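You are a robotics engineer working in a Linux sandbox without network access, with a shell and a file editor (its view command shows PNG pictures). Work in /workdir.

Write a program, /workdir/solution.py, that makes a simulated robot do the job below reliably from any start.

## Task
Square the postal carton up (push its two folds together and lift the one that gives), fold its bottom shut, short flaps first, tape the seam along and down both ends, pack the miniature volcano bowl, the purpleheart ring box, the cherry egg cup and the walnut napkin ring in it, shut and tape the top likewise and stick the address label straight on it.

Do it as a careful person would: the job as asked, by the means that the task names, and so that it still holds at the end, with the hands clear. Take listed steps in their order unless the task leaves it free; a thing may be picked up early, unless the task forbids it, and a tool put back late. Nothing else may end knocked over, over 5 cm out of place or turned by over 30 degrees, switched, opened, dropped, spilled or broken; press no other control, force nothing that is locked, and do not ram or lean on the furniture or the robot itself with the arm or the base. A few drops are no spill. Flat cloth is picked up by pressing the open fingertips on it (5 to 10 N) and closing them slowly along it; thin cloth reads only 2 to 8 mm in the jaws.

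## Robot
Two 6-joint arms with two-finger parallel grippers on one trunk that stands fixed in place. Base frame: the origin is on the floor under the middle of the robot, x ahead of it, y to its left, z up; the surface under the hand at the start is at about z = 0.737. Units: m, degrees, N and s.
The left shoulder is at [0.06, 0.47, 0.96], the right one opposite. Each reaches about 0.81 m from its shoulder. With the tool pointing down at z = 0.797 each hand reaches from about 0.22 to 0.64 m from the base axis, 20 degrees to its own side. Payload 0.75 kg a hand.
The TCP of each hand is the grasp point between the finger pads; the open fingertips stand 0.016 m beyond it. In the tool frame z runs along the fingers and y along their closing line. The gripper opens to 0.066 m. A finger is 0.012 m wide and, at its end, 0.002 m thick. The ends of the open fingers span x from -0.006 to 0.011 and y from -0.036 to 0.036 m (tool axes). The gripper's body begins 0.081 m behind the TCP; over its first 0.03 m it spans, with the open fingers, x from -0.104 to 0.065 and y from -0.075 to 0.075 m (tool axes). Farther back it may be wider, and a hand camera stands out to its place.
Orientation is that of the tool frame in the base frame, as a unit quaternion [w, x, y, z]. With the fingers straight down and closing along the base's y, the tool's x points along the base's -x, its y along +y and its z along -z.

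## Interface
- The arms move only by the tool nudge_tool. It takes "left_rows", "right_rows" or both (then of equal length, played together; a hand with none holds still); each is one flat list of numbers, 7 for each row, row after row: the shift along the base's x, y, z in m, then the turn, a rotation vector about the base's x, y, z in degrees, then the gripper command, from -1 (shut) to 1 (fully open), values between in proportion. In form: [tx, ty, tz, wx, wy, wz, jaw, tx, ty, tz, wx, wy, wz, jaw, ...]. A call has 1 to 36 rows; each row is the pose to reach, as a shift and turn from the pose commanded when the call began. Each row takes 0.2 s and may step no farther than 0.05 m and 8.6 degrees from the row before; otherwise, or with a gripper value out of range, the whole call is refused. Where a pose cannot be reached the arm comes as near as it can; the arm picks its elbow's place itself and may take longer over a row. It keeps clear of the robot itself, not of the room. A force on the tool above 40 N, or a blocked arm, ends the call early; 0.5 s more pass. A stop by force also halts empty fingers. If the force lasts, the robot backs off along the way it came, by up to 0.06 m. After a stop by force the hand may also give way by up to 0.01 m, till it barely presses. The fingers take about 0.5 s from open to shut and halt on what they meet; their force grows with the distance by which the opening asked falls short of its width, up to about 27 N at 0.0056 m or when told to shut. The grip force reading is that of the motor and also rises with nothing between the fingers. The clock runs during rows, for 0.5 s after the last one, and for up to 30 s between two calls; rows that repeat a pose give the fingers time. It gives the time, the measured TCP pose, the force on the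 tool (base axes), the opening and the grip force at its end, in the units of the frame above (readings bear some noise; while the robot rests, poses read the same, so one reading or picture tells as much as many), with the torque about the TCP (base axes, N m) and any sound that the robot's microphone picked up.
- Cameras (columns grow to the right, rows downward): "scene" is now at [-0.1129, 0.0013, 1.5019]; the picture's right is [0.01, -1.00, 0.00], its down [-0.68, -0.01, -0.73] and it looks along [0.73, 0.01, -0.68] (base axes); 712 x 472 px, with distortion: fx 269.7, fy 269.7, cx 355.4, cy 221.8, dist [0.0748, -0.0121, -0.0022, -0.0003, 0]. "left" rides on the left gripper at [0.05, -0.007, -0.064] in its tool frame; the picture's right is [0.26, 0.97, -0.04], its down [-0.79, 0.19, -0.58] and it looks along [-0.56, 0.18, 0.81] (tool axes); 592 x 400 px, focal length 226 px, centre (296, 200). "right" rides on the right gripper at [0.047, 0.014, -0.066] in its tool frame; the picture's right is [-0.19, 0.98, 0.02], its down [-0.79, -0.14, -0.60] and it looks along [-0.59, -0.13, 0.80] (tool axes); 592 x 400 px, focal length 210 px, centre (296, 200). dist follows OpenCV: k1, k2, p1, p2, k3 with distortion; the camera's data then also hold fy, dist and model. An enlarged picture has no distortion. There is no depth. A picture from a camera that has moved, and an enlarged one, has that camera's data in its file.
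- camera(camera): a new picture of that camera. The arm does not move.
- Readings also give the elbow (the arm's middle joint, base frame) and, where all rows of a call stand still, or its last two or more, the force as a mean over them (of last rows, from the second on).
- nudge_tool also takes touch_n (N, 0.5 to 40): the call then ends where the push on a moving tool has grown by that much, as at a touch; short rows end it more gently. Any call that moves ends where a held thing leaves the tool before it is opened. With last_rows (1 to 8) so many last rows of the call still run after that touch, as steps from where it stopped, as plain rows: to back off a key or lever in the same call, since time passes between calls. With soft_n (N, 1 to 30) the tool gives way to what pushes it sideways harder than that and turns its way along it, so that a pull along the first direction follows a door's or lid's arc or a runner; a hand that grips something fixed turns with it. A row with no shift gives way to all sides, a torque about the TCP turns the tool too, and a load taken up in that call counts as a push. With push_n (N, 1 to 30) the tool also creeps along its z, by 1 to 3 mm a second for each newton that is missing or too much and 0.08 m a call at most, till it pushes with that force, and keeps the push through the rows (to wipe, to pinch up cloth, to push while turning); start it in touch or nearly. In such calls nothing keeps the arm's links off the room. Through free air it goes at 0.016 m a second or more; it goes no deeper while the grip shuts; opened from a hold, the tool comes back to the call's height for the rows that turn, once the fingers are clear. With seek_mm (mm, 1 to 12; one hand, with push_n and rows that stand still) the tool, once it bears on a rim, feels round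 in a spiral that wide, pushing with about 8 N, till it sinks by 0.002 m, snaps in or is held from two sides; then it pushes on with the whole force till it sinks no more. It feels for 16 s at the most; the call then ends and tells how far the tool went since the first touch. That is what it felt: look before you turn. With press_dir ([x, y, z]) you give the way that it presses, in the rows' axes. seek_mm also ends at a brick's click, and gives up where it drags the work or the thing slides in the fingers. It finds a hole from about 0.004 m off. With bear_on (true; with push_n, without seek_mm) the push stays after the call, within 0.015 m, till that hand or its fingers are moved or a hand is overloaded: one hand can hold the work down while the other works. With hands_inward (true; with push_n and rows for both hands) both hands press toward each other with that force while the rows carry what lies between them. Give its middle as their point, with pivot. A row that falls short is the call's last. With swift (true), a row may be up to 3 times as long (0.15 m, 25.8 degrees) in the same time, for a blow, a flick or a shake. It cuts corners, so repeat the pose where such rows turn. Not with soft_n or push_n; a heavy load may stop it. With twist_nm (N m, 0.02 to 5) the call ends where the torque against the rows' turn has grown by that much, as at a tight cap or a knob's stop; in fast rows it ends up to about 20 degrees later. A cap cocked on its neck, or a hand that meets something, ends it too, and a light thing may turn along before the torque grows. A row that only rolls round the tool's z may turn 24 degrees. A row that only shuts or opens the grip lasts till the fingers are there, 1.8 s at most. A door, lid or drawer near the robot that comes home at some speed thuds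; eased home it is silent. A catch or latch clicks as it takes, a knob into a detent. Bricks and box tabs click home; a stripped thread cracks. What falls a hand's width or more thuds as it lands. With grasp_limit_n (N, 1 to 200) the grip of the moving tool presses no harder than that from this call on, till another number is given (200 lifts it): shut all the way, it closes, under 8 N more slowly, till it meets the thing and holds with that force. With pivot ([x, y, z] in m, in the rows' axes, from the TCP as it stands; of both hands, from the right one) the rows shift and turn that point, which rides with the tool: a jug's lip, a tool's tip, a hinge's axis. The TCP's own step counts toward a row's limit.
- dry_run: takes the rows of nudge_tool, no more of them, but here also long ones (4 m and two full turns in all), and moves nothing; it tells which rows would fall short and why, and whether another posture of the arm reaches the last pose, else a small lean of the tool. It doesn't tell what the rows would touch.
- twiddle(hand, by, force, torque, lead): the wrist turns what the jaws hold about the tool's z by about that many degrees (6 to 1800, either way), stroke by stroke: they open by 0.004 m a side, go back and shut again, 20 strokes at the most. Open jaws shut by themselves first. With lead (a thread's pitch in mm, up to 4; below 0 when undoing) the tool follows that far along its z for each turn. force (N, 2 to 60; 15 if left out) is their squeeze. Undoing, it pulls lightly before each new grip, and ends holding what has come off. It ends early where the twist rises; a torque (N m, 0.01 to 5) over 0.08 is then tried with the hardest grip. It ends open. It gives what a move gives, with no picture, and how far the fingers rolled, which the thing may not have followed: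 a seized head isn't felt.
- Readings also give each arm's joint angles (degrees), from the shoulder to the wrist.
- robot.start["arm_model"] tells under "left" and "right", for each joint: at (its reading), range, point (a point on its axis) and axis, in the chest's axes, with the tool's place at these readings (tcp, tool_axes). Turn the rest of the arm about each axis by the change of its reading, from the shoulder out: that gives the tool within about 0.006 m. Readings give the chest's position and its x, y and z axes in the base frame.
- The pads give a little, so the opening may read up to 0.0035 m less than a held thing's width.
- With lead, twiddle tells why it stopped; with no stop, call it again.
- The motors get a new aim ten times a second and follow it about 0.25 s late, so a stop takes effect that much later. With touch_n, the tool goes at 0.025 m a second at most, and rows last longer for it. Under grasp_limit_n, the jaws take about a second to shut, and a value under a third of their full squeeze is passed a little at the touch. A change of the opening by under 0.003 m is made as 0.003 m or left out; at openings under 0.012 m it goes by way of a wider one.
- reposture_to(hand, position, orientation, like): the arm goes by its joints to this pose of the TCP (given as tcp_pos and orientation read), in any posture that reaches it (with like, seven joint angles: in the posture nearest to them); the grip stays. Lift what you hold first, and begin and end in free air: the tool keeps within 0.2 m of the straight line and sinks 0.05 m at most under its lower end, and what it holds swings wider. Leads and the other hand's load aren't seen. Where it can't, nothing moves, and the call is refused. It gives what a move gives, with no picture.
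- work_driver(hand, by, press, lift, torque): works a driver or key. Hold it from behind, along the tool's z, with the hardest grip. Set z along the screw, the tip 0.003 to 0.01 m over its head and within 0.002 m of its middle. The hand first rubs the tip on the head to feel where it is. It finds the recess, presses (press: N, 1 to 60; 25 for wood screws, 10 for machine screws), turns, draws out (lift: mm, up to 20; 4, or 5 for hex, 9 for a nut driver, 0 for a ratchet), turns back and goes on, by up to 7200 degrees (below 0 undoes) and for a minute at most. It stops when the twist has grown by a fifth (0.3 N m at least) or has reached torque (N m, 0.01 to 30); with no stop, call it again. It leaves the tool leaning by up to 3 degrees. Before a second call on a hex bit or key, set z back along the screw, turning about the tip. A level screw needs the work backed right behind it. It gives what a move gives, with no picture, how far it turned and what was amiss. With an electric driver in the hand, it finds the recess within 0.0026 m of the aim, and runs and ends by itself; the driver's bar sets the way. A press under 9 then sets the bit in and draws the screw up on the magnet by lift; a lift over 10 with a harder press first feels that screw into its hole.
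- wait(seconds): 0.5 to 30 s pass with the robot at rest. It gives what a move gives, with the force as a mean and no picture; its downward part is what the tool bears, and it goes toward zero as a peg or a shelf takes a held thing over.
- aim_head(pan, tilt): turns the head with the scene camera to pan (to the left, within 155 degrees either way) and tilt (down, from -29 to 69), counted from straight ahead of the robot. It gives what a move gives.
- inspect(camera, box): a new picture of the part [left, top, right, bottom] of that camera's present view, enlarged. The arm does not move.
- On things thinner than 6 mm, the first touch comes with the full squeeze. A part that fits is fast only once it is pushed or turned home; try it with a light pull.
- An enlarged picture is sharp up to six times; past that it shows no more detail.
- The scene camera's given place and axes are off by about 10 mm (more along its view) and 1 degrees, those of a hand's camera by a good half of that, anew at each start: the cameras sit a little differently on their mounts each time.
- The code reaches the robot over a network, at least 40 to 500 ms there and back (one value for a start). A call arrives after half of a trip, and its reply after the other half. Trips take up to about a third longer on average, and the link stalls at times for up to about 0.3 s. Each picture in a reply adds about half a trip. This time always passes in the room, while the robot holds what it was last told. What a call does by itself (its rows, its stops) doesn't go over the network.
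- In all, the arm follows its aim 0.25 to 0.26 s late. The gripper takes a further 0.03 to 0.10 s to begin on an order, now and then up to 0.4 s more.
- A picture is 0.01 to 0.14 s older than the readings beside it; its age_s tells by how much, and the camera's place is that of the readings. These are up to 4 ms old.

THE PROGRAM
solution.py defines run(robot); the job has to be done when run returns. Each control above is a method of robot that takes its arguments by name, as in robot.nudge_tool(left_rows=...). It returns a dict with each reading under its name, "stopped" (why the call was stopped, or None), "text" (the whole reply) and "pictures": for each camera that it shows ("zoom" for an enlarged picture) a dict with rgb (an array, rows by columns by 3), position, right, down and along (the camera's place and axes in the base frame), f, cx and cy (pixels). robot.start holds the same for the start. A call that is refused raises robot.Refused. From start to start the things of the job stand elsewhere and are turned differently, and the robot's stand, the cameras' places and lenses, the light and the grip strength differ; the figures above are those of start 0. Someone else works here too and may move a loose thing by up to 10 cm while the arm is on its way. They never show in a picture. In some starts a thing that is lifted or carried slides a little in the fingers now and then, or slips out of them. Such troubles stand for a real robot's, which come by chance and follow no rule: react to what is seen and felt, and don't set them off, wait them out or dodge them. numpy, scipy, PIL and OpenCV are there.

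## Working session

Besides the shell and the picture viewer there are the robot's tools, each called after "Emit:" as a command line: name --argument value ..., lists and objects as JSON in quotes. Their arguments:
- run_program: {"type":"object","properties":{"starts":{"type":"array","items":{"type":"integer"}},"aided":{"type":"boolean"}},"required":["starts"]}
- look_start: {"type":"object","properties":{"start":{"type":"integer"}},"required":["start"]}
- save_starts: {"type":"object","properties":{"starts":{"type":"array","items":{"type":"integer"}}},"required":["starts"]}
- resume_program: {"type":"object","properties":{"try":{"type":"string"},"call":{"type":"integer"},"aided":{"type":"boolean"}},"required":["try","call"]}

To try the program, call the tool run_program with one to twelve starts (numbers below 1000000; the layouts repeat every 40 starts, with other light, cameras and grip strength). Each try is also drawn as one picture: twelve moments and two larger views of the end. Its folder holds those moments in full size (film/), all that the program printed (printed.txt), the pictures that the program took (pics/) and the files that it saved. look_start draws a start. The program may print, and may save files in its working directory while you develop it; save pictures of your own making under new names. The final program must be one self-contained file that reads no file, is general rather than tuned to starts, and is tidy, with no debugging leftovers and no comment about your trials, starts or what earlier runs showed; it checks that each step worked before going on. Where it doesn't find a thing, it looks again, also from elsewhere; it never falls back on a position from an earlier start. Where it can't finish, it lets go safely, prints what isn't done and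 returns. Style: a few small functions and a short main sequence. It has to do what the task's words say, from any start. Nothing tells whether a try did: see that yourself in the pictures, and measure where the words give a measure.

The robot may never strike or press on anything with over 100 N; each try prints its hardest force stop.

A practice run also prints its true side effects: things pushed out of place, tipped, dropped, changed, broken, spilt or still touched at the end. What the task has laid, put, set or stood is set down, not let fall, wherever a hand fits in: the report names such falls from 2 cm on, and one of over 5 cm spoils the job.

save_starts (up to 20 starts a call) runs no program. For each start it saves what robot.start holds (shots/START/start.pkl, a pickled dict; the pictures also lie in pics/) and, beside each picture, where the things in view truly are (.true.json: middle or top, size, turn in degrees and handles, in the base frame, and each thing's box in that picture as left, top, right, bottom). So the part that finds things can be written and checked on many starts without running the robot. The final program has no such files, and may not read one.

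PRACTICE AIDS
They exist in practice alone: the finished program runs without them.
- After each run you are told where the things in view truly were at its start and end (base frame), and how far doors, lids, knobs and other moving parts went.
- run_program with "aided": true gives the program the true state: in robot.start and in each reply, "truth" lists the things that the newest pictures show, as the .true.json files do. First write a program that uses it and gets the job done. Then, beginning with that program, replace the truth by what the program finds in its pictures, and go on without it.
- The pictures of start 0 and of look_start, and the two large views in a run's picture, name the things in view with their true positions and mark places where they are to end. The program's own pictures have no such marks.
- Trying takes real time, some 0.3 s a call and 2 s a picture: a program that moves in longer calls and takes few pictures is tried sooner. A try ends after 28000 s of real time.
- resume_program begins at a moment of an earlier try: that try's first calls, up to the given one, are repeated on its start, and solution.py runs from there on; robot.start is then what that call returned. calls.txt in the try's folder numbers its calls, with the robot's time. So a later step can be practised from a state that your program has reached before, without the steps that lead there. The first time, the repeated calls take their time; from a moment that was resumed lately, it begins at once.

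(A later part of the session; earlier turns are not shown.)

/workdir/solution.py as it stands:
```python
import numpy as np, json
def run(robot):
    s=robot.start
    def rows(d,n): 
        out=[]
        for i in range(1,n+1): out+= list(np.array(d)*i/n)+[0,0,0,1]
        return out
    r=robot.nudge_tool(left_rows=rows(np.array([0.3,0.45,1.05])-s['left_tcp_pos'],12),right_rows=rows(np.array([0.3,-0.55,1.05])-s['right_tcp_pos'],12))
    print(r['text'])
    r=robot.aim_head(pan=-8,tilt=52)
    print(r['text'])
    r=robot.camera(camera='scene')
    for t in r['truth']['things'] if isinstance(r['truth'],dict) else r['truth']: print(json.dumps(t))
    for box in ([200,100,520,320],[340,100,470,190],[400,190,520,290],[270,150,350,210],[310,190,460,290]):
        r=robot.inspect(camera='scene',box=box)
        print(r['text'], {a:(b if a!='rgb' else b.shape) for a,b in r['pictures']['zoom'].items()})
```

View /workdir/runs/003_start0/pics/004_zoom.png

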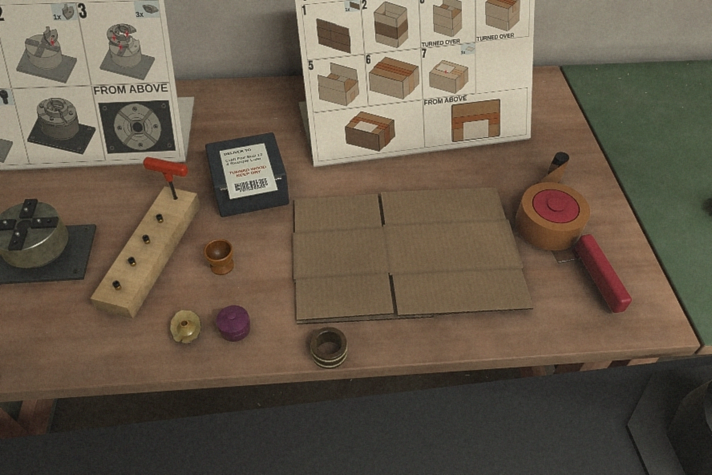

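View /workdir/runs/003_start0/pics/005_zoom.png

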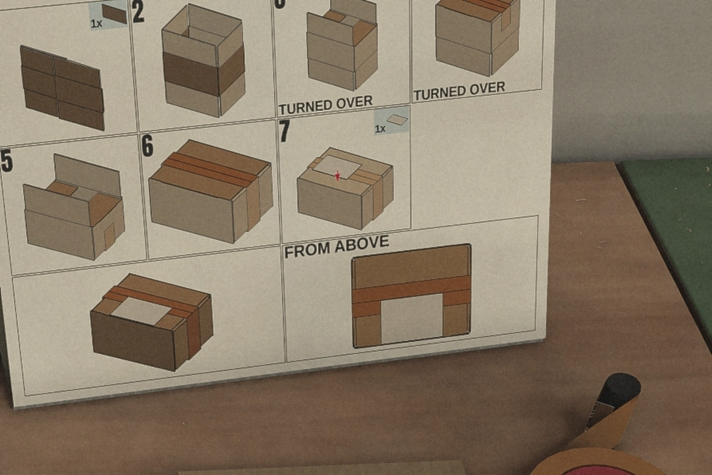

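View /workdir/runs/003_start0/pics/006_zoom.png

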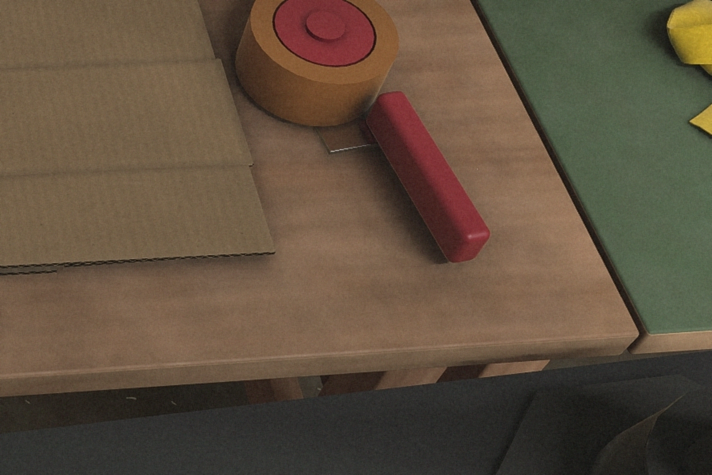

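View /workdir/runs/003_start0/pics/007_zoom.png

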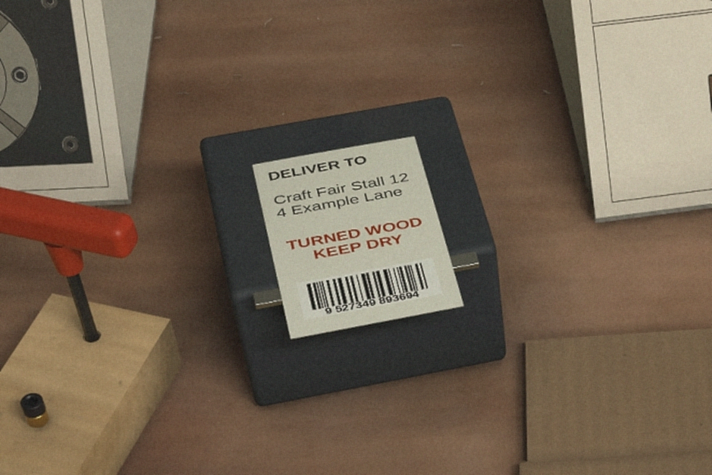

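View /workdir/runs/003_start0/film.png

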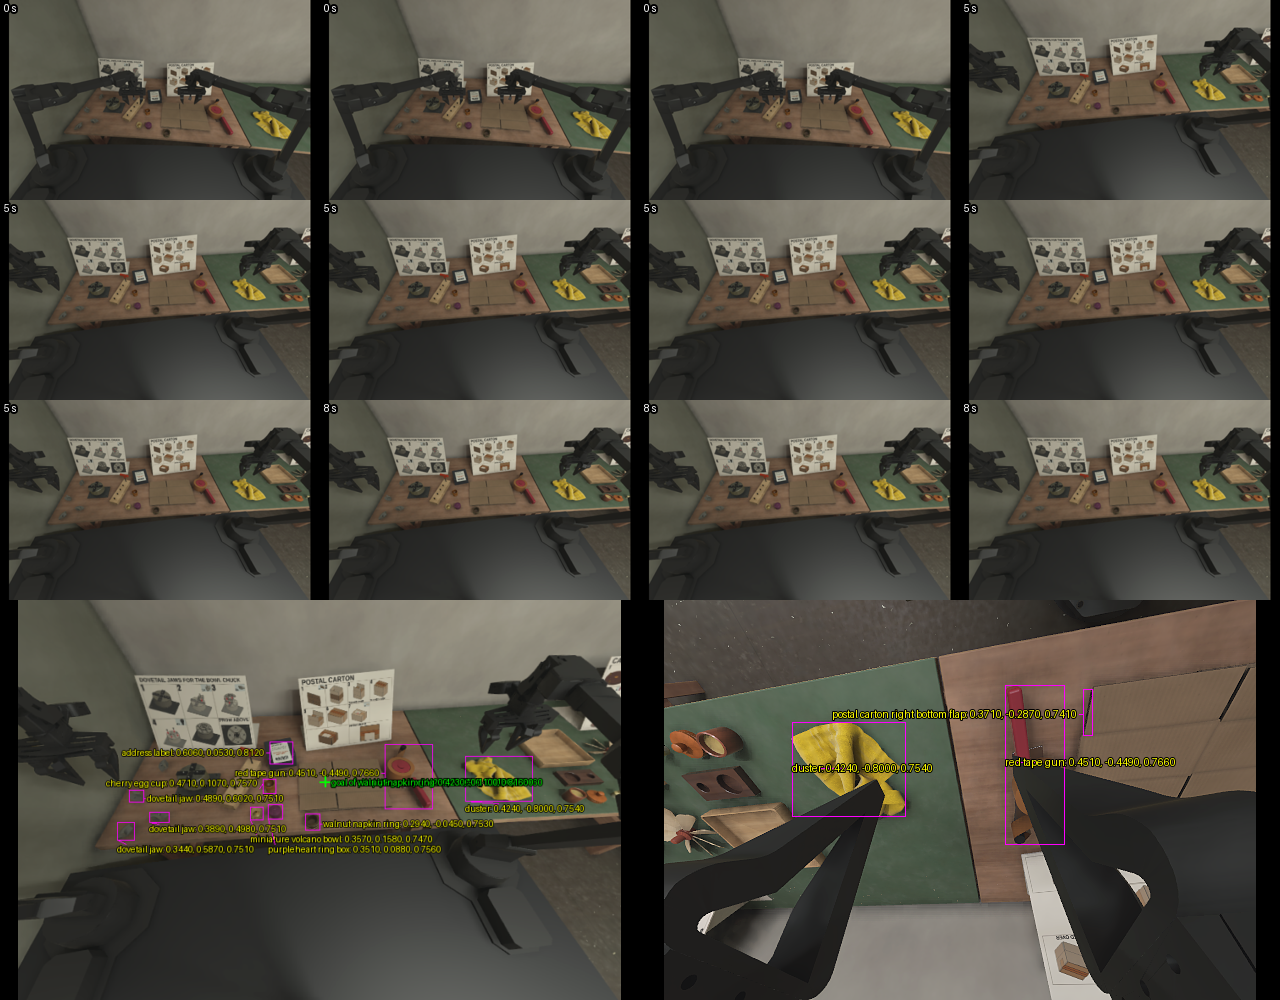

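```bash
cd /workdir; python3 -c "
import json,glob
for s in range(20):
    d={}
    for f in glob.glob(f'shots/{s}/pics/*.true.json'):
        for t in json.load(open(f))['things']: d[t['name']]=t
    out=[str(s)]
    for n,k in (('postal carton','C'),('postal carton inside','In'),('tape gun','G'),('address label','L')):
        m=[v for kk,v in d.items() if kk.endswith(n)]
        if m: t=m[0]; out.append(f\"{k}{t.get('centre','')}{t['size']}y{t['yaw']:.0f}\".replace(' ','')+(t['name'][:4] if k=='G' else ''))
    print(' '.join(out))
for s in range(20):
    d={}
    for f in glob.glob(f'shots/{s}/pics/*.true.json'):
        for t in json.load(open(f))['things']: d[t['name']]=t
    out=[str(s)]
    for n,k in (('bowl','B'),('ring box','R'),('egg cup','E'),('napkin ring','N')):
        m=[v for kk,v in d.items() if kk.endswith(n)]
        if m: t=m[0]; out.append(f\"{k}{t['centre'][:2]}{[round(x*1000) for x in t['size']]}t{t['tilt']}\".replace(' ',''))
    print(' '.join(out))
"
python3 -c "
from PIL import Image
W=Image.new('RGB',(356*4,236*3))
for s in range(12):
    W.paste(Image.open(f'/workdir/shots/{s+2}/pics/000_scene.png').resize((356,236)),(356*(s%4),236*(s//4)))
W.save('/workdir/pics/m.png')"
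```

```text
0 C[0.467,-0.113,0.739][0.21,0.101,0.004]y-94 In[0.198,0.138]y-94 L[0.606,0.053,0.812][0.076,0.114,0.0]y-82
1 C[0.474,-0.067,0.744][0.21,0.101,0.004]y-71 In[0.198,0.138]y-71 L[0.564,0.174,0.818][0.076,0.114,0.0]y-98
2 C[0.393,-0.05,0.733][0.21,0.101,0.004]y-85 In[0.198,0.138]y-85 L[0.532,0.149,0.807][0.076,0.114,0.0]y-113
3 C[0.425,-0.178,0.744][0.21,0.101,0.004]y-74 In[0.198,0.138]y-74 L[0.57,0.014,0.817][0.076,0.114,0.0]y-90
4 C[0.36,-0.157,0.742][0.21,0.101,0.004]y-87 In[0.198,0.138]y-87 L[0.61,0.07,0.816][0.076,0.114,0.0]y-100
5 C[0.396,-0.035,0.734][0.21,0.101,0.004]y-73 In[0.198,0.138]y-73 L[0.616,0.198,0.807][0.076,0.114,0.0]y-100
6 C[0.479,-0.125,0.744][0.21,0.101,0.004]y-95 In[0.198,0.138]y-95 L[0.615,0.064,0.817][0.076,0.114,0.0]y-95
7 C[0.473,-0.124,0.737][0.21,0.101,0.004]y-75 In[0.198,0.138]y-75 L[0.576,0.11,0.81][0.076,0.114,0.0]y-76
8 C[0.426,-0.071,0.74][0.21,0.101,0.004]y-60 In[0.198,0.138]y-60 L[0.526,0.18,0.814][0.076,0.114,0.0]y-66
9 C[0.43,-0.087,0.744][0.21,0.101,0.004]y-97 In[0.198,0.138]y-97 L[0.554,0.099,0.818][0.076,0.114,0.0]y-90
10 C[0.42,-0.167,0.749][0.21,0.101,0.004]y-79 In[0.198,0.138]y-79 L[0.601,0.083,0.822][0.076,0.114,0.0]y-102
11 In[0.198,0.138]y-111 L[0.586,0.148,0.815][0.076,0.114,0.0]y-89
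12 C[0.374,-0.116,0.747][0.21,0.101,0.004]y-87 In[0.198,0.138]y-87 L[0.548,0.124,0.82][0.076,0.114,0.0]y-87
13 C[0.37,-0.13,0.74][0.21,0.101,0.004]y-94 In[0.198,0.138]y-94 L[0.522,0.084,0.813][0.076,0.114,0.0]y-81
14 C[0.423,-0.08,0.736][0.21,0.101,0.004]y-85 In[0.198,0.138]y-85 L[0.605,0.156,0.809][0.076,0.114,0.0]y-87
15 C[0.386,-0.164,0.743][0.21,0.101,0.004]y5 In[0.198,0.138]y5 G[0.456,-0.381,0.77][0.307,0.125,0.058]y-22red  L[0.5,0.074,0.817][0.076,0.114,0.0]y-90
16 C[0.426,-0.13,0.75][0.21,0.101,0.004]y-89 In[0.198,0.138]y-89 L[0.542,0.073,0.823][0.076,0.114,0.0]y-89
17 In[0.198,0.138]y-92 L[0.548,0.147,0.814][0.076,0.114,0.0]y-79
18 C[0.412,-0.072,0.746][0.21,0.101,0.004]y-111 In[0.198,0.138]y-111 L[0.581,0.16,0.819][0.076,0.114,0.0]y-106
19 C[0.342,-0.149,0.735][0.21,0.101,0.004]y-85 In[0.198,0.138]y-85 L[0.578,0.01,0.809][0.076,0.114,0.0]y-115
0 B[0.357,0.158][59,44,21]t0 R[0.351,0.088][49,49,39]t0 E[0.471,0.107][44,43,40]t0 N[0.294,-0.045][51,51,31]t0
1 B[0.301,0.241][57,43,20]t0 R[0.323,0.156][45,45,42]t0 E[0.391,0.23][44,43,40]t0 N[0.425,0.111][46,46,31]t0
2 B[0.38,0.093][57,43,23]t0 R[0.287,0.197][49,49,43]t0 E[0.319,0.107][48,47,42]t0 N[0.352,0.182][45,45,31]t0
3 B[0.326,0.137][57,43,22]t0 R[0.481,0.022][49,49,40]t0 E[0.405,0.125][47,46,40]t0 N[0.384,-0.013][50,50,31]t0
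4 B[0.427,0.125][57,42,22]t0 R[0.455,0.048][49,49,42]t0 E[0.503,0.149][46,45,37]t0 N[0.312,-0.008][45,45,33]t0
5 B[0.499,0.179][54,40,22]t0 R[0.402,0.139][44,44,43]t0 E[0.471,0.268][48,47,41]t0 N[0.358,0.233][47,47,33]t0
6 B[0.376,0.147][57,42,20]t0 R[0.394,0.03][45,45,40]t0 E[0.481,0.003][49,47,38]t0 N[0.478,0.109][48,48,34]t0
7 B[0.461,0.034][57,43,22]t0 R[0.295,0.096][47,47,42]t0 E[0.355,0.146][42,41,39]t0 N[0.392,0.043][49,49,31]t0
8 B[0.369,0.163][55,41,21]t0 R[0.399,0.245][45,45,39]t0 E[0.306,0.091][46,45,40]t0 N[0.281,0.194][50,50,32]t0
9 B[0.298,0.219][53,40,21]t0 R[0.454,0.182][50,50,44]t0 E[0.286,0.027][43,42,39]t0 N[0.372,0.061][52,52,31]t0
10 B[0.344,0.145][58,44,21]t0 R[0.396,0.031][43,43,42]t0 E[0.475,0.034][42,41,42]t0 N[0.454,0.161][51,51,32]t0
11 B[0.407,0.194][51,38,20]t0 R[0.321,-0.002][45,45,39]t0 E[0.407,0.093][47,45,38]t0 N[0.47,0.09][45,45,31]t0
12 B[0.457,0.039][52,39,20]t0 R[0.35,0.042][45,45,44]t0 E[0.45,0.133][46,45,41]t0 N[0.377,0.142][50,50,31]t0
13 B[0.264,0.101][58,44,20]t0 R[0.643,-0.097][45,45,38]t0 E[0.391,0.122][43,42,42]t0 N[0.344,0.066][44,44,33]t0
14 B[0.333,0.197][52,39,20]t0 R[0.289,0.101][44,44,40]t0 E[0.36,0.09][46,45,41]t0 N[0.437,0.192][48,48,31]t0
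15 B[0.399,0.034][59,44,21]t0 R[0.372,0.152][45,45,40]t0 E[0.311,0.004][42,41,41]t0 N[0.308,0.147][51,51,31]t0
16 B[0.274,0.127][55,41,20]t0 R[0.451,0.139][48,48,42]t0 E[0.277,0.029][44,43,39]t0 N[0.365,0.15][48,48,32]t0
17 B[0.431,0.15][60,45,22]t0 R[0.341,0.177][49,49,41]t0 E[0.443,0.22][45,44,41]t0 N[0.312,0.061][46,46,33]t0
18 B[0.454,0.081][58,43,22]t0 R[0.403,0.127][44,44,41]t0 E[0.287,0.081][43,42,38]t0 N[0.451,0.211][48,48,34]t0
19 B[0.485,0.081][55,41,21]t0 R[0.366,0.071][44,44,44]t0 E[0.294,0.213][46,45,42]t0 N[0.43,0.027][52,52,31]t0
```

View /workdir/pics/m.png

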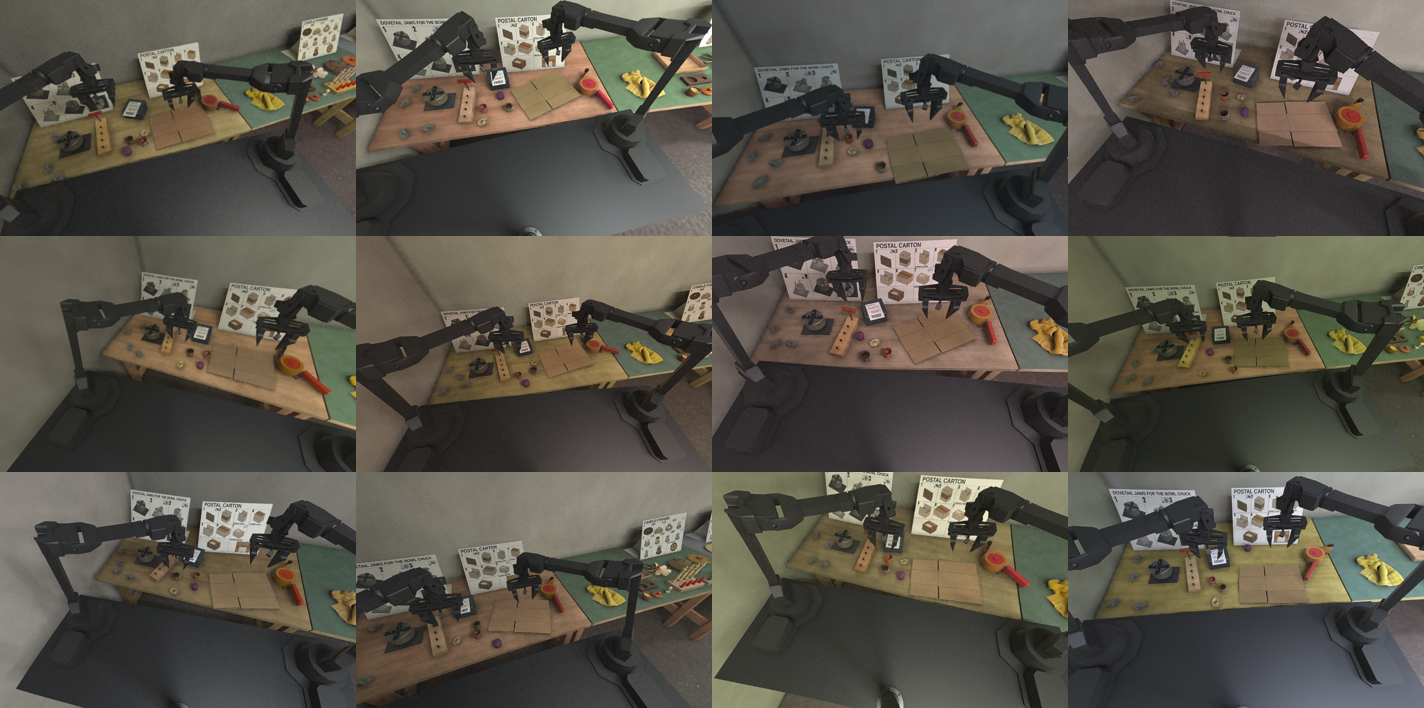

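```bash
mkdir -p /workdir/dev; cd /workdir/dev; cat > core.py <<'EOF'
import numpy as np
import cv2
from scipy.spatial.transform import Rotation as Rot

X, Y, Z = np.eye(3)
SIDE = {"left": 1.0, "right": -1.0}


def unit(v):
    v = np.asarray(v, float)
    return v / np.linalg.norm(v)


def turn(axis, degrees):
    return Rot.from_rotvec(unit(axis) * np.radians(degrees)).as_matrix()


def rotvec(R):
    return np.degrees(Rot.from_matrix(R).as_rotvec())


def tool_axes(along, camera_side):
    """Tool orientation with the fingers along one vector and the camera toward the other."""
    z = unit(along)
    x = unit(camera_side - z * (z @ camera_side))
    return np.column_stack([x, np.cross(z, x), z])


DOWN = tool_axes(-Z, -X)
UPPER, FORE, HAND, KINK = 0.306, 0.300, 0.200, 11.3


def joints(side, p, R, flip=False):
    """Joint angles that put the TCP at this pose, or None if it is out of reach."""
    w = p - HAND * R[:, 2] - np.array([0.06, 0.47 * SIDE[side], 0.96])
    r, d = np.hypot(w[0], w[1]), np.linalg.norm(w)
    if d > UPPER + FORE - 1e-3:
        return None
    yaw = np.degrees(np.arctan2(w[1], w[0]))
    bend = np.degrees(np.arccos((d * d - UPPER ** 2 - FORE ** 2) / (2 * UPPER * FORE)))
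    lean = np.degrees(np.arctan2(r, w[2]) - np.arccos((d * d + UPPER ** 2 - FORE ** 2) / (2 * UPPER * d)))
    F = turn(Z, yaw) @ turn(Y, lean + bend - 90)
    M = F.T @ R @ np.array([[0, 0, 1], [0, -1, 0], [1, 0, 0.]])
    a, b, c = Rot.from_matrix(M).as_euler("XYX", degrees=True)
    if flip:
        a, b, c = a % 360 - 180, -b, c % 360 - 180
    s = -SIDE[side]
    return np.array([s * yaw, lean - KINK, 0, bend + KINK, s * a, b, s * c])


class Arm:
    def __init__(self, side, reading):
        self.side = side
        self.read(reading)
        self.aim_p, self.aim_R, self.jaw = self.p.copy(), self.R.copy(), float(np.clip(self.gap / 0.033 - 1, -1, 1))

    def read(self, r):
        s = self.side
        if s + "_tcp_pos" not in r:
            return
        self.p = np.array(r[s + "_tcp_pos"], float)
        w, x, y, z = r[s + "_orientation"]
        self.R = Rot.from_quat([x, y, z, w]).as_matrix()
        self.force = np.array(r[s + "_contact_force"], float)
        self.gap = r[s + "_finger_gap"]
        self.q = np.array(r[s + "_joint angles"], float)
EOF
cat > /tmp/t.py <<'EOF'
import sys; sys.path.insert(0,'/workdir/dev')
from core import *
import pickle
np.set_printoptions(precision=1,suppress=True)
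for s in (0,1,2):
    st=pickle.load(open(f'/workdir/shots/{s}/start.pkl','rb'))
    for side in SIDE:
        a=Arm(side,st); print(a.q, joints(side,a.p,a.R), st['chest position'])
EOF
python3 /tmp/t.py
cat > motion0.py <<'EOF'
import json
np.set_printoptions(precision=4, suppress=True, linewidth=200)

class Rig:
    def __init__(self, robot):
        self.robot = robot
        self.left, self.right = Arm("left", robot.start), Arm("right", robot.start)
        self.truth = {}
        self.n = 0
        self.note(robot.start)

    def note(self, r):
        self.left.read(r); self.right.read(r)
        tr = r.get("truth")
        if tr:
            for t in (tr['things'] if isinstance(tr, dict) else tr):
                t['n'] = self.n
                self.truth[t['name'].replace('postal carton ', '').replace('red tape', 'tape')] = t
        return r

    def call(self, name, **kw):
        self.n += 1
        return self.note(getattr(self.robot, name)(**kw))

    def move(self, left=None, right=None, step=0.03, swing=7.0, hold=0, say=False, **opt):
        """left/right: list of (p,R,jaw) waypoints (None keeps)"""
        plan = {a: w if isinstance(w, list) else [w] for a, w in ((self.left, left), (self.right, right)) if w is not None}
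        n = max(len(w) for w in plan.values())
        last = {a: (a.aim_p, a.aim_R, a.jaw) for a in plan}
        poses = {a: [] for a in plan}
        for i in range(n):
            goal = {}
            for a, w in plan.items():
                g = tuple(w[min(i, len(w) - 1)]) + (None,) * 2
                goal[a] = tuple(l if v is None else v for v, l in zip(g, last[a]))
            k = max(1, int(np.ceil(max(max(np.linalg.norm(goal[a][0] - last[a][0]) / step, np.linalg.norm(rotvec(goal[a][1] @ last[a][1].T)) / swing) for a in plan))))
            for a in plan:
                rv = np.radians(rotvec(goal[a][1] @ last[a][1].T))
                for j in range(1, k + 1):
                    poses[a].append((last[a][0] + (goal[a][0] - last[a][0]) * j / k, Rot.from_rotvec(rv * j / k).as_matrix() @ last[a][1], goal[a][2]))
            last = goal
        for a in plan: poses[a] += [poses[a][-1]] * hold
        total = len(next(iter(poses.values())))
        i = 0
        while i < total:
            m = min(36, total - i)
            for a in plan:
                for j in range(m):
                    if np.linalg.norm(rotvec(poses[a][i + j][1] @ a.aim_R.T)) > 100: m = j; break
            rows = {a.side + "_rows": [float(v) for p, R, j in poses[a][i:i + m] for v in (*(p - a.aim_p), *rotvec(R @ a.aim_R.T), j)] for a in plan}
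            off = {a: (a.aim_p - a.p, a.aim_R @ a.R.T) for a in plan}
            r = self.call("nudge_tool", **rows, **opt)
            for a in plan:
                a.aim_p, a.aim_R, a.jaw = poses[a][i + m - 1]
            extra = [l for l in r['text'].split('\n') if not l.startswith(('left', 'right', 'chest', 'head', 'clock'))]
            if extra or r['stopped']: print('  !', self.n, r['stopped'], extra)
            if r["stopped"]:
                for a in plan:
                    a.aim_p, a.aim_R = a.p.copy(), a.R.copy()
                break
            i += m
        if say:
            for a in plan: self.say(a)
        return r

    def say(self, a):
        print(f"  [{self.n}] {a.side[0]} p{a.p} err{np.round((a.p-a.aim_p)*1000,1)} rot{np.round(rotvec(a.R@a.aim_R.T),1)} F{a.force} gap{a.gap} q{np.round(a.q)}")

    def show(self, *keys):
        for k, t in self.truth.items():
            if t['n'] == self.n and any(s in k for s in keys):
                print('  T', self.n, k, {a: b for a, b in t.items() if a in ('centre', 'yaw', 'tilt', 'now', 'pivot', 'axis', 'size','top','handles')})

def V(*a): return np.array(a, float)
EOF
cat > e1.py <<'EOF'
def cam_pose(target, frm, side='right'):
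    # tool pose so that camera's upper-middle view looks at target from frm
    d = unit(target - frm)
    up = Z if abs(d[2]) < 0.9 else -X
    R = tool_axes(d, up)
    R = turn(R[:,1], 8) @ R
    return frm - R @ V(0.047,0.014,-0.066), R
def run(robot):
    g = Rig(robot)
    g.move(left=(V(.3,.45,1.05), DOWN), right=(V(.45,-.45,.95), DOWN), say=True)
    G = V(.47,-.45,.765)
    g.move(right=cam_pose(G, V(.47,-.45,1.05)), say=True)
    g.call('camera', camera='right')
    g.call('inspect', camera='right', box=[146,0,446,220])
    g.move(right=cam_pose(V(.56,-.47,.76), V(.56,-.47,.93)), say=True)
    g.call('inspect', camera='right', box=[146,0,446,220])
    g.move(right=cam_pose(V(.54,-.47,.76), V(.52,-.62,.90)), say=True)
    g.call('inspect', camera='right', box=[146,0,446,220])
    g.call('aim_head', pan=-30, tilt=45)
    g.call('inspect', camera='scene', box=[330,120,530,260])
    g.move(right=[(V(.5,-.45,.95), DOWN),cam_pose(V(.56,-.47,.76), V(.64,-.38,.90))], say=True)
    g.call('inspect', camera='right', box=[146,0,446,220])
    g.move(right=[(V(.4,-.45,.95), DOWN),cam_pose(V(.36,-.34,.74), V(.26,-.40,.86))], say=True)
    g.call('inspect', camera='right', box=[146,0,446,220])
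    g.show('')
EOF
cat > mk.sh <<'EOF'
#!/bin/bash
cd /workdir/dev; cat "$@" > ../solution.py; python3 -m py_compile ../solution.py
EOF
chmod +x mk.sh; ./mk.sh core.py motion0.py e1.py
```

```text
[43.1 18.6  0.  82.8  0.  80.1 43. ] [  43.1   18.5    0.    82.8   -0.    80.2 -136.9] [0.0003, 0.0002, 0.9599]
[42.9 16.6  0.  81.6  0.1 83.  42.5] [  43.    16.6    0.    81.7    0.    83.  -137.4] [0.0003, 0.0002, 0.9599]
[49.9  5.4  0.  83.9  0.  91.9 49.7] [  49.9    5.3    0.    83.9    0.    92.  -130.4] [-0.0001, 0.0001, 0.9601]
[53.5 23.7  0.  64.3  0.  93.4 53.1] [  53.5   23.6    0.    64.3   -0.    93.5 -126.8] [-0.0001, 0.0001, 0.9601]
[41.1  9.5  0.  81.5  0.1 90.3 40.9] [  41.1    9.5    0.    81.4    0.1   90.4 -139.2] [0.0001, -0.0001, 0.9601]
[52.5 19.6  0.  79.1  0.  82.6 52.1] [  52.5   19.6    0.    79.1   -0.1   82.7 -127.8] [0.0001, -0.0001, 0.9601]
```

Emit:
run_program --starts '[0]' --aided true

```text
start 0: the program ran to its end; ended at 31 s after 18 calls; force stops 0; side effects: none; picture: runs/004_start0/film.png
truly, at the start (base frame, m): postal carton middle [0.467, -0.113, 0.739], turned -94.0 degrees; miniature volcano bowl middle [0.357, 0.158, 0.747], turned 10.0 degrees; postal carton inside top [0.423, -0.11, 0.816], turned -94.0 degrees; purpleheart ring box middle [0.351, 0.088, 0.756], turned 14.0 degrees; cherry egg cup middle [0.471, 0.107, 0.757], turned 139.0 degrees; walnut napkin ring middle [0.294, -0.045, 0.753], turned 65.0 degrees; address label middle [0.606, 0.053, 0.812], turned -82.0 degrees; jaw screw middle [0.425, 0.255, 0.771], turned 157.0 degrees; jaw screw middle [0.467, 0.237, 0.771], turned 157.0 degrees; jaw screw middle [0.509, 0.219, 0.771], turned 157.0 degrees; postal carton back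 bottom flap middle [0.369, -0.257, 0.748], turned to 0.0 degrees (shut 90.0, open 0.0); screw rack middle [0.509, 0.219, 0.756], turned -113.0 degrees; postal carton front bottom flap middle [0.379, -0.107, 0.739], turned to 0.0 degrees (shut 90.0, open 0.0); red hex key middle [0.601, 0.18, 0.794], turned -113.0 degrees; jaw screw middle [0.551, 0.201, 0.771], turned 157.0 degrees; postal carton left bottom flap middle [0.384, -0.077, 0.745], turned to 0.0 degrees (shut 90.0, open 0.0)
truly, at the end (base frame, m): postal carton middle [0.467, -0.113, 0.739], turned -94.0 degrees; miniature volcano bowl middle [0.357, 0.158, 0.747], turned 10.0 degrees; postal carton inside top [0.423, -0.11, 0.816], turned -94.0 degrees; purpleheart ring box middle [0.351, 0.088, 0.756], turned 14.0 degrees; cherry egg cup middle [0.471, 0.107, 0.757], turned 139.0 degrees; walnut napkin ring middle [0.294, -0.045, 0.753], turned 65.0 degrees; address label middle [0.606, 0.053, 0.812], turned -82.0 degrees; postal carton right bottom flap middle [0.371, -0.287, 0.741], turned to -0.0 degrees (shut 90.0, open 0.0); postal carton back bottom flap middle [0.369, -0.257, 0.748], turned to 0.0 degrees (shut 90.0, open 0.0); red tape gun middle [0.451, -0.449, 0.766], turned 5.0 degrees; postal carton right wall middle [0.456, -0.293, 0.741], turned to 2.0 degrees (shut 90.0, open 0.0); postal carton back wall middle [0.458, -0.262, 0.748], turned to 178.0 degrees (shut 90.0, open 0.0); dovetail jaw middle [0.389, 0.498, 0.751], turned -13.0 degrees; dovetail jaw middle [0.344, 0.587, 0.751], turned 70.0 degrees; jaw screw middle [0.425, 0.255, 0.771], turned 157.0 degrees; postal carton back top flap middle [0.547, -0.268, 0.748], turned to 0.0 degrees (shut 90.0, open 0.0)
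truly, parts that move: postal carton back bottom flap turns from 90 (shut) to 0 (open) degrees: 0 at the start, 0 to 0 on the way, 0 at the end; postal carton front bottom flap turns from 90 (shut) to 0 (open) degrees: 0 at the start, 0 to 0 on the way, 0 at the end; postal carton left bottom flap turns from 90 (shut) to 0 (open) degrees: 0 at the start, 0 to 0 on the way, 0 at the end; postal carton back wall turns from 90 (shut) to 0 (open) degrees: 178 at the start, 178 to 178 on the way, 178 at the end; postal carton back top flap turns from 90 (shut) to 0 (open) degrees: 0 at the start, 0 to 0 on the way, 0 at the end; postal carton right top flap turns from 90 (shut) to 0 (open) degrees: -0 at the start, -0 to -0 on the way, -0 at the end; postal carton right wall turns from 90 (shut) to 0 (open) degrees: 2 at the start, 2 to 2 on the way, 2 at the end; postal carton right bottom flap turns from 90 (shut) to 0 (open) degrees: -0 at the start, -0 to -0 on the way, -0 at the end
6.3  0.9 -1.5] gap0.066 q[ 1. 23.  0. 74.  1. 91.  1.]
  [5] r p[ 0.592  -0.4809  0.856 ] err[-5.4  3.1 -2.1] rot[ 1.   0.5 -0.2] F[-9.3  1.  -0.5] gap0.066 q[-2. 50.  0. 51.  1. 88. -2.]
  [8] r p[ 0.5065 -0.5871  0.8165] err[-3.2  3.9 -7.3] rot[-0.2  1.2  0.2] F[ 5.8 -3.7 -3. ] gap0.066 q[-33.  50.   0.  76.  47.  88.  48.]
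  [13] r p[ 0.5755 -0.4252  0.8806] err[-62.6 -22.   59.5] rot[ 10.4 -20.4 -21.3] F[-2.9  0.2  0.5] gap0.066 q[  9.  68.   0.  15. -13. 121. -20.]
  [17] r p[ 0.2435 -0.4163  0.8906] err[-29.3 -40.3 108.2] rot[-25.4  14.6  10.9] F[ 3.9 -1.4  2.2] gap0.066 q[ 11. -42.   0. 163.  10.  32. 137.]
  T 18 postal carton {'centre': [0.467, -0.113, 0.739], 'size': [0.21, 0.101, 0.004], 'yaw': -94.0, 'tilt': 0}
  T 18 miniature volcano bowl {'centre': [0.357, 0.158, 0.747], 'size': [0.059, 0.044, 0.021], 'yaw': 10.0, 'tilt': 0}
  T 18 inside {'top': [0.423, -0.11, 0.816], 'size': [0.198, 0.138], 'yaw': -94.0}
  T 18 purpleheart ring box {'centre': [0.351, 0.088, 0.756], 'size': [0.049, 0.049, 0.039], 'yaw': 14.0, 'tilt': 0}
  T 18 cherry egg cup {'centre': [0.471, 0.107, 0.757], 'size': [0.044, 0.043, 0.04], 'yaw': 139.0, 'tilt': 0}
  T 18 walnut napkin ring {'centre': [0.294, -0.045, 0.753], 'size': [0.051, 0.051, 0.031], 'yaw': 65.0, 'tilt': 0}
  T 18 address label {'centre': [0.606, 0.053, 0.812], 'size': [0.076, 0.114, 0.0], 'yaw': -82.0, 'tilt': 0}
  T 18 jaw screw {'centre': [0.425, 0.255, 0.771], 'size': [0.01, 0.01, 0.018], 'yaw': 157.0, 'tilt': 0}
  T 18 back bottom flap {'centre': [0.369, -0.257, 0.748], 'handles': [[0.337, -0.289, 0.748]], 'axis': [-0.06, -1.0, 0.0], 'pivot': [0.407, -0.259, 0.748], 'now': 0.0}
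  T 18 tape gun {'centre': [0.451, -0.449, 0.766], 'size': [0.307, 0.125, 0.058], 'yaw': 5.0, 'tilt': 0, 'handles': [[0.359, -0.474, 0.766]]}
  T 18 back wall {'centre': [0.458, -0.262, 0.748], 'axis': [-1.0, 0.06, 0.0], 'pivot': [0.451, -0.367, 0.746], 'now': 178.0}
  T 18 dovetail jaw {'centre': [0.344, 0.587, 0.751], 'size': [0.035, 0.064, 0.027], 'yaw': 70.0, 'tilt': 0}
  T 18 right top flap {'centre': [0.541, -0.298, 0.741], 'handles': [[0.57, -0.3, 0.741]], 'axis': [-0.06, -1.0, 0.03], 'pivot': [0.503, -0.295, 0.741], 'now': -0.0}
  T 18 right wall {'centre': [0.456, -0.293, 0.741], 'axis': [-1.0, 0.06, 0.0], 'pivot': [0.461, -0.218, 0.741], 'now': 2.0}
  T 18 right bottom flap {'centre': [0.371, -0.287, 0.741], 'handles': [[0.343, -0.261, 0.741]], 'axis': [0.06, 1.0, -0.03], 'pivot': [0.409, -0.29, 0.741], 'now': -0.0}
```

```bash
cd /workdir; cat > dev/mont.py <<'EOF'
#!/usr/bin/env python3
import sys, glob, os
from PIL import Image, ImageDraw
# usage: mont.py cols width files...
cols, w = int(sys.argv[1]), int(sys.argv[2]); fs = sys.argv[3:]
h = w*2//3
rows = (len(fs)+cols-1)//cols
W = Image.new('RGB', (w*cols, h*rows))
for i, f in enumerate(fs):
    im = Image.open(f).convert('RGB'); im.thumbnail((w,h)) if im.width>=w else None
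    if im.width<w and im.height<h:
        s=min(w/im.width,h/im.height); im=im.resize((int(im.width*s),int(im.height*s)))
    im = im.point(lambda v: int(255*(v/255)**0.75))
    ImageDraw.Draw(im).text((3,3), os.path.basename(f), fill=(255,255,0))
    W.paste(im, (w*(i%cols), h*(i//cols)))
W.save('/workdir/pics/m.png')
EOF
chmod +x dev/mont.py; dev/mont.py 3 560 runs/004_start0/pics/*zoom.png; grep '!' runs/004_start0/printed.txt
```

```text
(no output)
```

View /workdir/pics/m.png

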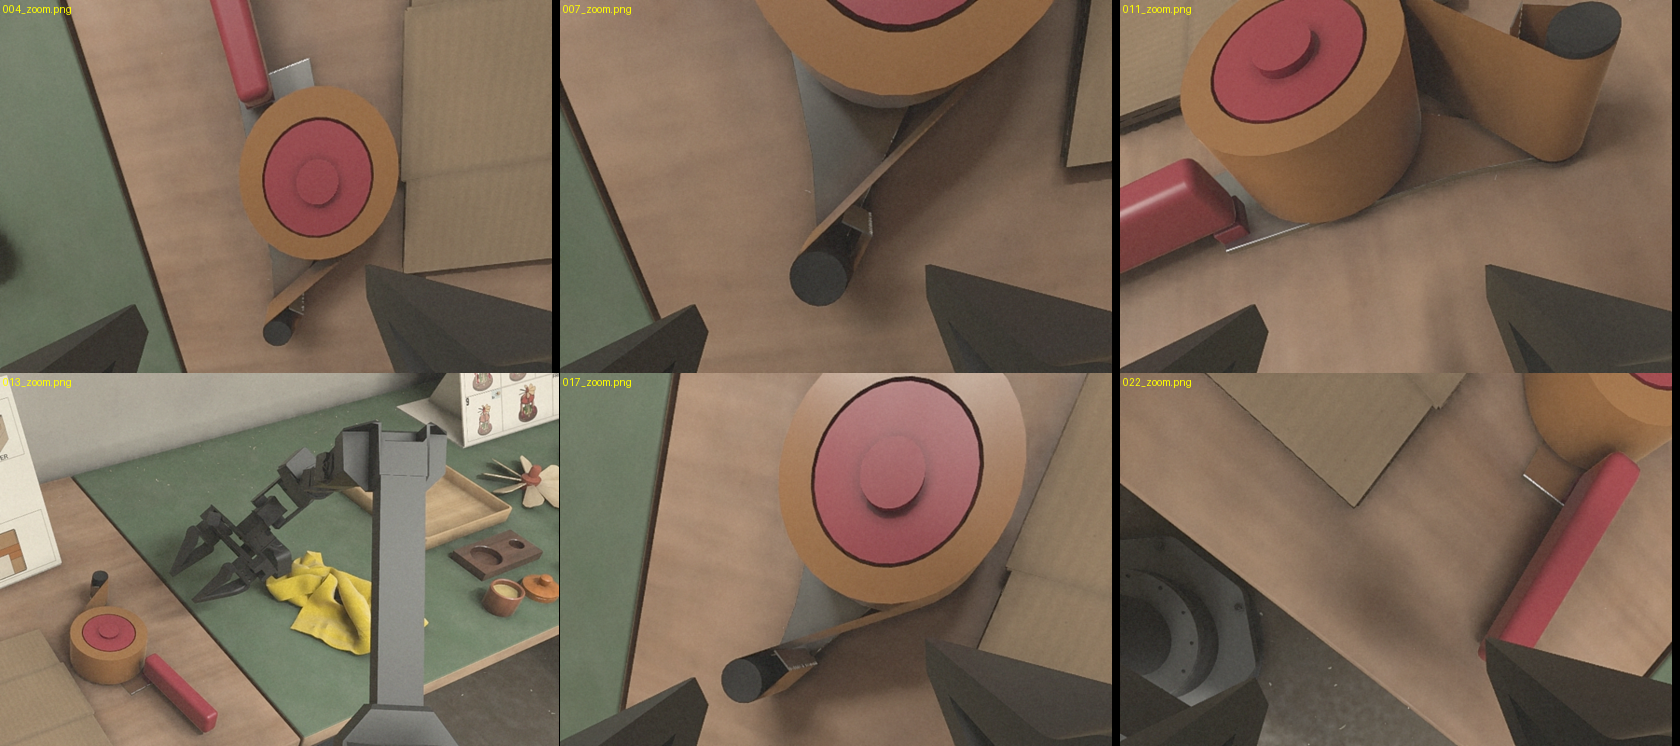

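```bash
cd /workdir/dev; sed -i 's/np.array(\[\[0, 0, 1\], \[0, -1, 0\], \[1, 0, 0.\]\])/np.array([[0, 0, -1], [0, 1, 0], [1, 0, 0.]])/' core.py; python3 /tmp/t.py | head -2
cat >> motion0.py <<'EOF'
import builtins
_log = open('log.txt', 'w')
def print(*a, **k):
    builtins.print(*a, file=_log, flush=True)

def project(cam, P):
    d = np.asarray(P, float) - cam['position']
    x, y, z = d @ cam['right'], d @ cam['down'], d @ cam['along']
    x, y = x / z, y / z
    if 'dist' in cam:
        k1, k2, p1, p2, k3 = cam['dist']; r2 = x * x + y * y; s = 1 + k1 * r2 + k2 * r2 * r2 + k3 * r2 ** 3
        x, y = x * s + 2 * p1 * x * y + p2 * (r2 + 2 * x * x), y * s + p1 * (r2 + 2 * y * y) + 2 * p2 * x * y
    return np.stack([cam['cx'] + cam['f'] * x, cam['cy'] + cam.get('fy', cam['f']) * y], -1)

def zoom(g, P, half):
    if not hasattr(g, 'cam'): g.cam = g.call('camera', camera='scene')['pictures']['scene']
    c = project(g.cam, P); h = half * g.cam['f'] / ((P - g.cam['position']) @ g.cam['along'])
    return g.call('inspect', camera='scene', box=[int(c[0] - 1.5 * h), int(c[1] - h), int(c[0] + 1.5 * h), int(c[1] + h)])['pictures']['zoom']
EOF
cat > e1.py <<'EOF'
def run(robot):
    g = Rig(robot)
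    g.move(left=(V(.3,.45,1.05), DOWN), right=(V(.35,-.3,1.05), DOWN), say=True)
    g.call('aim_head', pan=0, tilt=45)
    P=V(.33,0,1.05)
    view=unit(P-V(-.115,0,1.5))
    R=tool_axes(Y,view)
    for RR in (R, turn(Y,90)@R):
        for jaw in (1,-1):
            g.move(right=(P,RR,jaw),hold=4,say=True); print(joints('right',g.right.p,g.right.R))
            z=zoom(g,P-0.08*Y,0.1)
            print(g.n, g.right.p.tolist(), g.right.R.tolist())
            np.savez(f'g{g.n}.npz',p=g.right.p,R=g.right.R,**z)
EOF
./mk.sh core.py motion0.py e1.py
cat > tools.py <<'EOF'
import sys, json, glob, numpy as np, cv2
sys.path.insert(0,'/workdir/dev')
from PIL import Image
X,Y,Z=np.eye(3)
def project(cam, P):
    d = np.asarray(P, float) - cam['position']
    x, y, z = d @ cam['right'], d @ cam['down'], d @ cam['along']
    x, y = x / z, y / z
    if 'dist' in cam:
        k1, k2, p1, p2, k3 = cam['dist']; r2 = x * x + y * y; s = 1 + k1 * r2 + k2 * r2 * r2 + k3 * r2 ** 3
        x, y = x * s + 2 * p1 * x * y + p2 * (r2 + 2 * x * x), y * s + p1 * (r2 + 2 * y * y) + 2 * p2 * x * y
    return np.stack([cam['cx'] + cam['f'] * x, cam['cy'] + cam.get('fy', cam['f']) * y], -1)
def load(f):
    c={k:(np.array(v) if isinstance(v,list) else v) for k,v in json.load(open(f.replace('.png','.json'))).items()}
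    c['rgb']=np.array(Image.open(f).convert('RGB')); return c
def rect(cam,o,a,b,ra,rb,res,grid=0.02,gamma=0.7):
    A,B=np.meshgrid(np.arange(ra[0],ra[1],res),np.arange(rb[0],rb[1],res))
    uv=project(cam,o+A[...,None]*a+B[...,None]*b).astype(np.float32)
    im=cv2.remap(cam['rgb'],uv[...,0],uv[...,1],cv2.INTER_LINEAR)
    im=(255*(im/255.)**gamma).astype(np.uint8)
    if grid:
        ov=im.copy()
        for k in range(int(np.ceil(ra[0]/grid)),int(ra[1]/grid)+1):
            x=int(round((k*grid-ra[0])/res)); cv2.line(ov,(x,0),(x,im.shape[0]),(0,255,255),1); cv2.putText(im,str(round(k*grid*1000)),(x+1,10),0,0.35,(255,255,0))
        for k in range(int(np.ceil(rb[0]/grid)),int(rb[1]/grid)+1):
            y=int(round((k*grid-rb[0])/res)); cv2.line(ov,(0,y),(im.shape[1],y),(0,255,255),1); cv2.putText(im,str(round(k*grid*1000)),(0,y-1),0,0.35,(255,255,0))
        im=cv2.addWeighted(im,0.75,ov,0.25,0)
    return im
def save(im,f='/workdir/pics/m.png'): Image.fromarray(im).save(f)
EOF
```

```text
[43.1 18.6  0.  82.8  0.  80.1 43. ] [43.1 18.5  0.  82.8 -0.  80.2 43.1] [0.0003, 0.0002, 0.9599]
[42.9 16.6  0.  81.6  0.1 83.  42.5] [43.  16.6  0.  81.7  0.  83.  42.6] [0.0003, 0.0002, 0.9599]
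```

Emit:
run_program --starts '[0]'

```text
start 0: the program ran to its end; ended at 22 s after 12 calls; force stops 0; side effects: none; picture: runs/005_start0/film.png
truly, at the start (base frame, m): postal carton middle [0.467, -0.113, 0.739], turned -94.0 degrees; miniature volcano bowl middle [0.357, 0.158, 0.747], turned 10.0 degrees; postal carton inside top [0.423, -0.11, 0.816], turned -94.0 degrees; purpleheart ring box middle [0.351, 0.088, 0.756], turned 14.0 degrees; cherry egg cup middle [0.471, 0.107, 0.757], turned 139.0 degrees; walnut napkin ring middle [0.294, -0.045, 0.753], turned 65.0 degrees; address label middle [0.606, 0.053, 0.812], turned -82.0 degrees; jaw screw middle [0.425, 0.255, 0.771], turned 157.0 degrees; jaw screw middle [0.467, 0.237, 0.771], turned 157.0 degrees; jaw screw middle [0.509, 0.219, 0.771], turned 157.0 degrees; postal carton back bottom flap middle [0.369, -0.257, 0.748], turned to 0.0 degrees (shut 90.0, open 0.0); screw rack middle [0.509, 0.219, 0.756], turned -113.0 degrees; postal carton front bottom flap middle [0.379, -0.107, 0.739], turned to 0.0 degrees (shut 90.0, open 0.0); red hex key middle [0.601, 0.18, 0.794], turned -113.0 degrees; jaw screw middle [0.551, 0.201, 0.771], turned 157.0 degrees; postal carton left bottom flap middle [0.384, -0.077, 0.745], turned to 0.0 degrees (shut 90.0, open 0.0)
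truly, at the end (base frame, m): postal carton middle [0.467, -0.113, 0.739], turned -94.0 degrees; miniature volcano bowl middle [0.357, 0.158, 0.747], turned 10.0 degrees; postal carton inside top [0.423, -0.11, 0.816], turned -94.0 degrees; purpleheart ring box middle [0.351, 0.088, 0.756], turned 14.0 degrees; cherry egg cup middle [0.471, 0.107, 0.757], turned 139.0 degrees; walnut napkin ring middle [0.294, -0.045, 0.753], turned 65.0 degrees; address label middle [0.606, 0.053, 0.812], turned -82.0 degrees; postal carton left bottom flap middle [0.384, -0.077, 0.745], turned to 0.0 degrees (shut 90.0, open 0.0); dovetail jaw middle [0.389, 0.498, 0.751], turned -13.0 degrees; postal carton front bottom flap middle [0.379, -0.107, 0.739], turned to 0.0 degrees (shut 90.0, open 0.0); dovetail jaw middle [0.344, 0.587, 0.751], turned 70.0 degrees; postal carton left wall middle [0.469, -0.083, 0.745], turned to 2.0 degrees (shut 90.0, open 0.0); jaw screw middle [0.425, 0.255, 0.771], turned 157.0 degrees; postal carton left top flap middle [0.554, -0.088, 0.745], turned to 0.0 degrees (shut 90.0, open 0.0); jaw screw middle [0.467, 0.237, 0.771], turned 157.0 degrees; postal carton back bottom flap middle [0.369, -0.257, 0.748], turned to 0.0 degrees (shut 90.0, open 0.0)
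truly, parts that move: postal carton back bottom flap turns from 90 (shut) to 0 (open) degrees: 0 at the start, 0 to 0 on the way, 0 at the end; postal carton front bottom flap turns from 90 (shut) to 0 (open) degrees: 0 at the start, 0 to 0 on the way, 0 at the end; postal carton left bottom flap turns from 90 (shut) to 0 (open) degrees: 0 at the start, 0 to 0 on the way, 0 at the end; postal carton back wall turns from 90 (shut) to 0 (open) degrees: 178 at the start, 178 to 178 on the way, 178 at the end; postal carton back top flap turns from 90 (shut) to 0 (open) degrees: 0 at the start, 0 to 0 on the way, 0 at the end; postal carton left wall turns from 90 (shut) to 0 (open) degrees: 2 at the start, 2 to 2 on the way, 2 at the end; postal carton left top flap turns from 90 (shut) to 0 (open) degrees: 0 at the start, 0 to 0 on the way, 0 at the end
```

```bash
cd /workdir; ls runs/005_start0; grep -v '^[0-9]' runs/005_start0/log.txt; cat > /tmp/t.py <<'EOF'
import sys; sys.path.insert(0,'/workdir/dev')
from tools import *
ims=[]
for i,f in enumerate(sorted(glob.glob('runs/005_start0/g*.npz'),key=lambda s:int(s.split('/g')[1][:-4]))):
    d=dict(np.load(f)); R=d['R']
    ims.append(rect(d,d['p'],R[:,2],R[:,1 if i<2 else 0],(-.22,.04),(-.1,.11),.0005))
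save(np.vstack([np.hstack(ims[:2]),np.hstack(ims[2:])]))
c=load('runs/004_start0/pics/004_zoom.png'); c2=load('runs/003_start0/pics/004_zoom.png')
a=np.array([np.cos(np.radians(5)),np.sin(np.radians(5)),0]); b=np.cross(Z,a)
save(np.vstack([rect(k,np.array([.451,-.449,z]),a,b,(-.18,.18),(-.08,.08),.0005) for k,z in ((c,.79),(c2,.785))]),'pics/m2.png')
EOF
python3 /tmp/t.py
```

```text
calls.txt
film
film.png
g10.npz
g12.npz
g6.npz
g8.npz
log.txt
pics
printed.txt
solution.py
  [1] l p[0.3048 0.4479 1.0551] err[ 4.8 -2.1  5.1] rot[-0.6 -0.2  0.2] F[ 3.4 -2.   2. ] gap0.066 q[  5. -22.   0. 113.   1.  89.   5.]
  [1] r p[ 0.3517 -0.2973  1.0513] err[1.7 2.7 1.3] rot[ 0.1  0.2 -0.1] F[4.3 3.5 1.2] gap0.066 q[30. -4.  0. 96.  0. 88. 31.]
  [4] r p[ 0.3286 -0.0137  1.0475] err[ -1.4 -13.7  -2.5] rot[-3.5  6.  -3.1] F[-3.2 -2.8  0.6] gap0.066 q[  45.   13.    0.  114.  120.   51. -175.]
[  44.8392   12.6151    0.      114.1329  120.2391   50.9377 -174.821 ]
  [7] r p[ 0.3288 -0.0134  1.0479] err[ -1.2 -13.4  -2.1] rot[-3.1  5.6 -2.8] F[-4.6 -2.6  1.4] gap0.0 q[  45.   13.    0.  114.  120.   51. -175.]
[  44.7411   12.8663    0.      113.9936  120.3576   51.527  -175.4448]
  [9] r p[ 0.3302 -0.0131  1.0493] err[  0.2 -13.1  -0.7] rot[-4.5  5.3  2.4] F[-5.3 -2.7  0.1] gap0.0657 q[ 43.  15.   0. 110. 112.  55. -79.]
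[ 42.7085  14.5349   0.     110.1926 111.715   55.142  -79.3107]
  [11] r p[ 0.3315 -0.0131  1.0509] err[  1.5 -13.1   0.9] rot[-3.9  5.8  2.1] F[-1.9 -1.5  2.2] gap0.0 q[ 43.  15.   0. 110. 112.  55. -79.]
[ 42.6393  14.6006   0.     110.1482 112.3491  55.3676 -79.2329]
```

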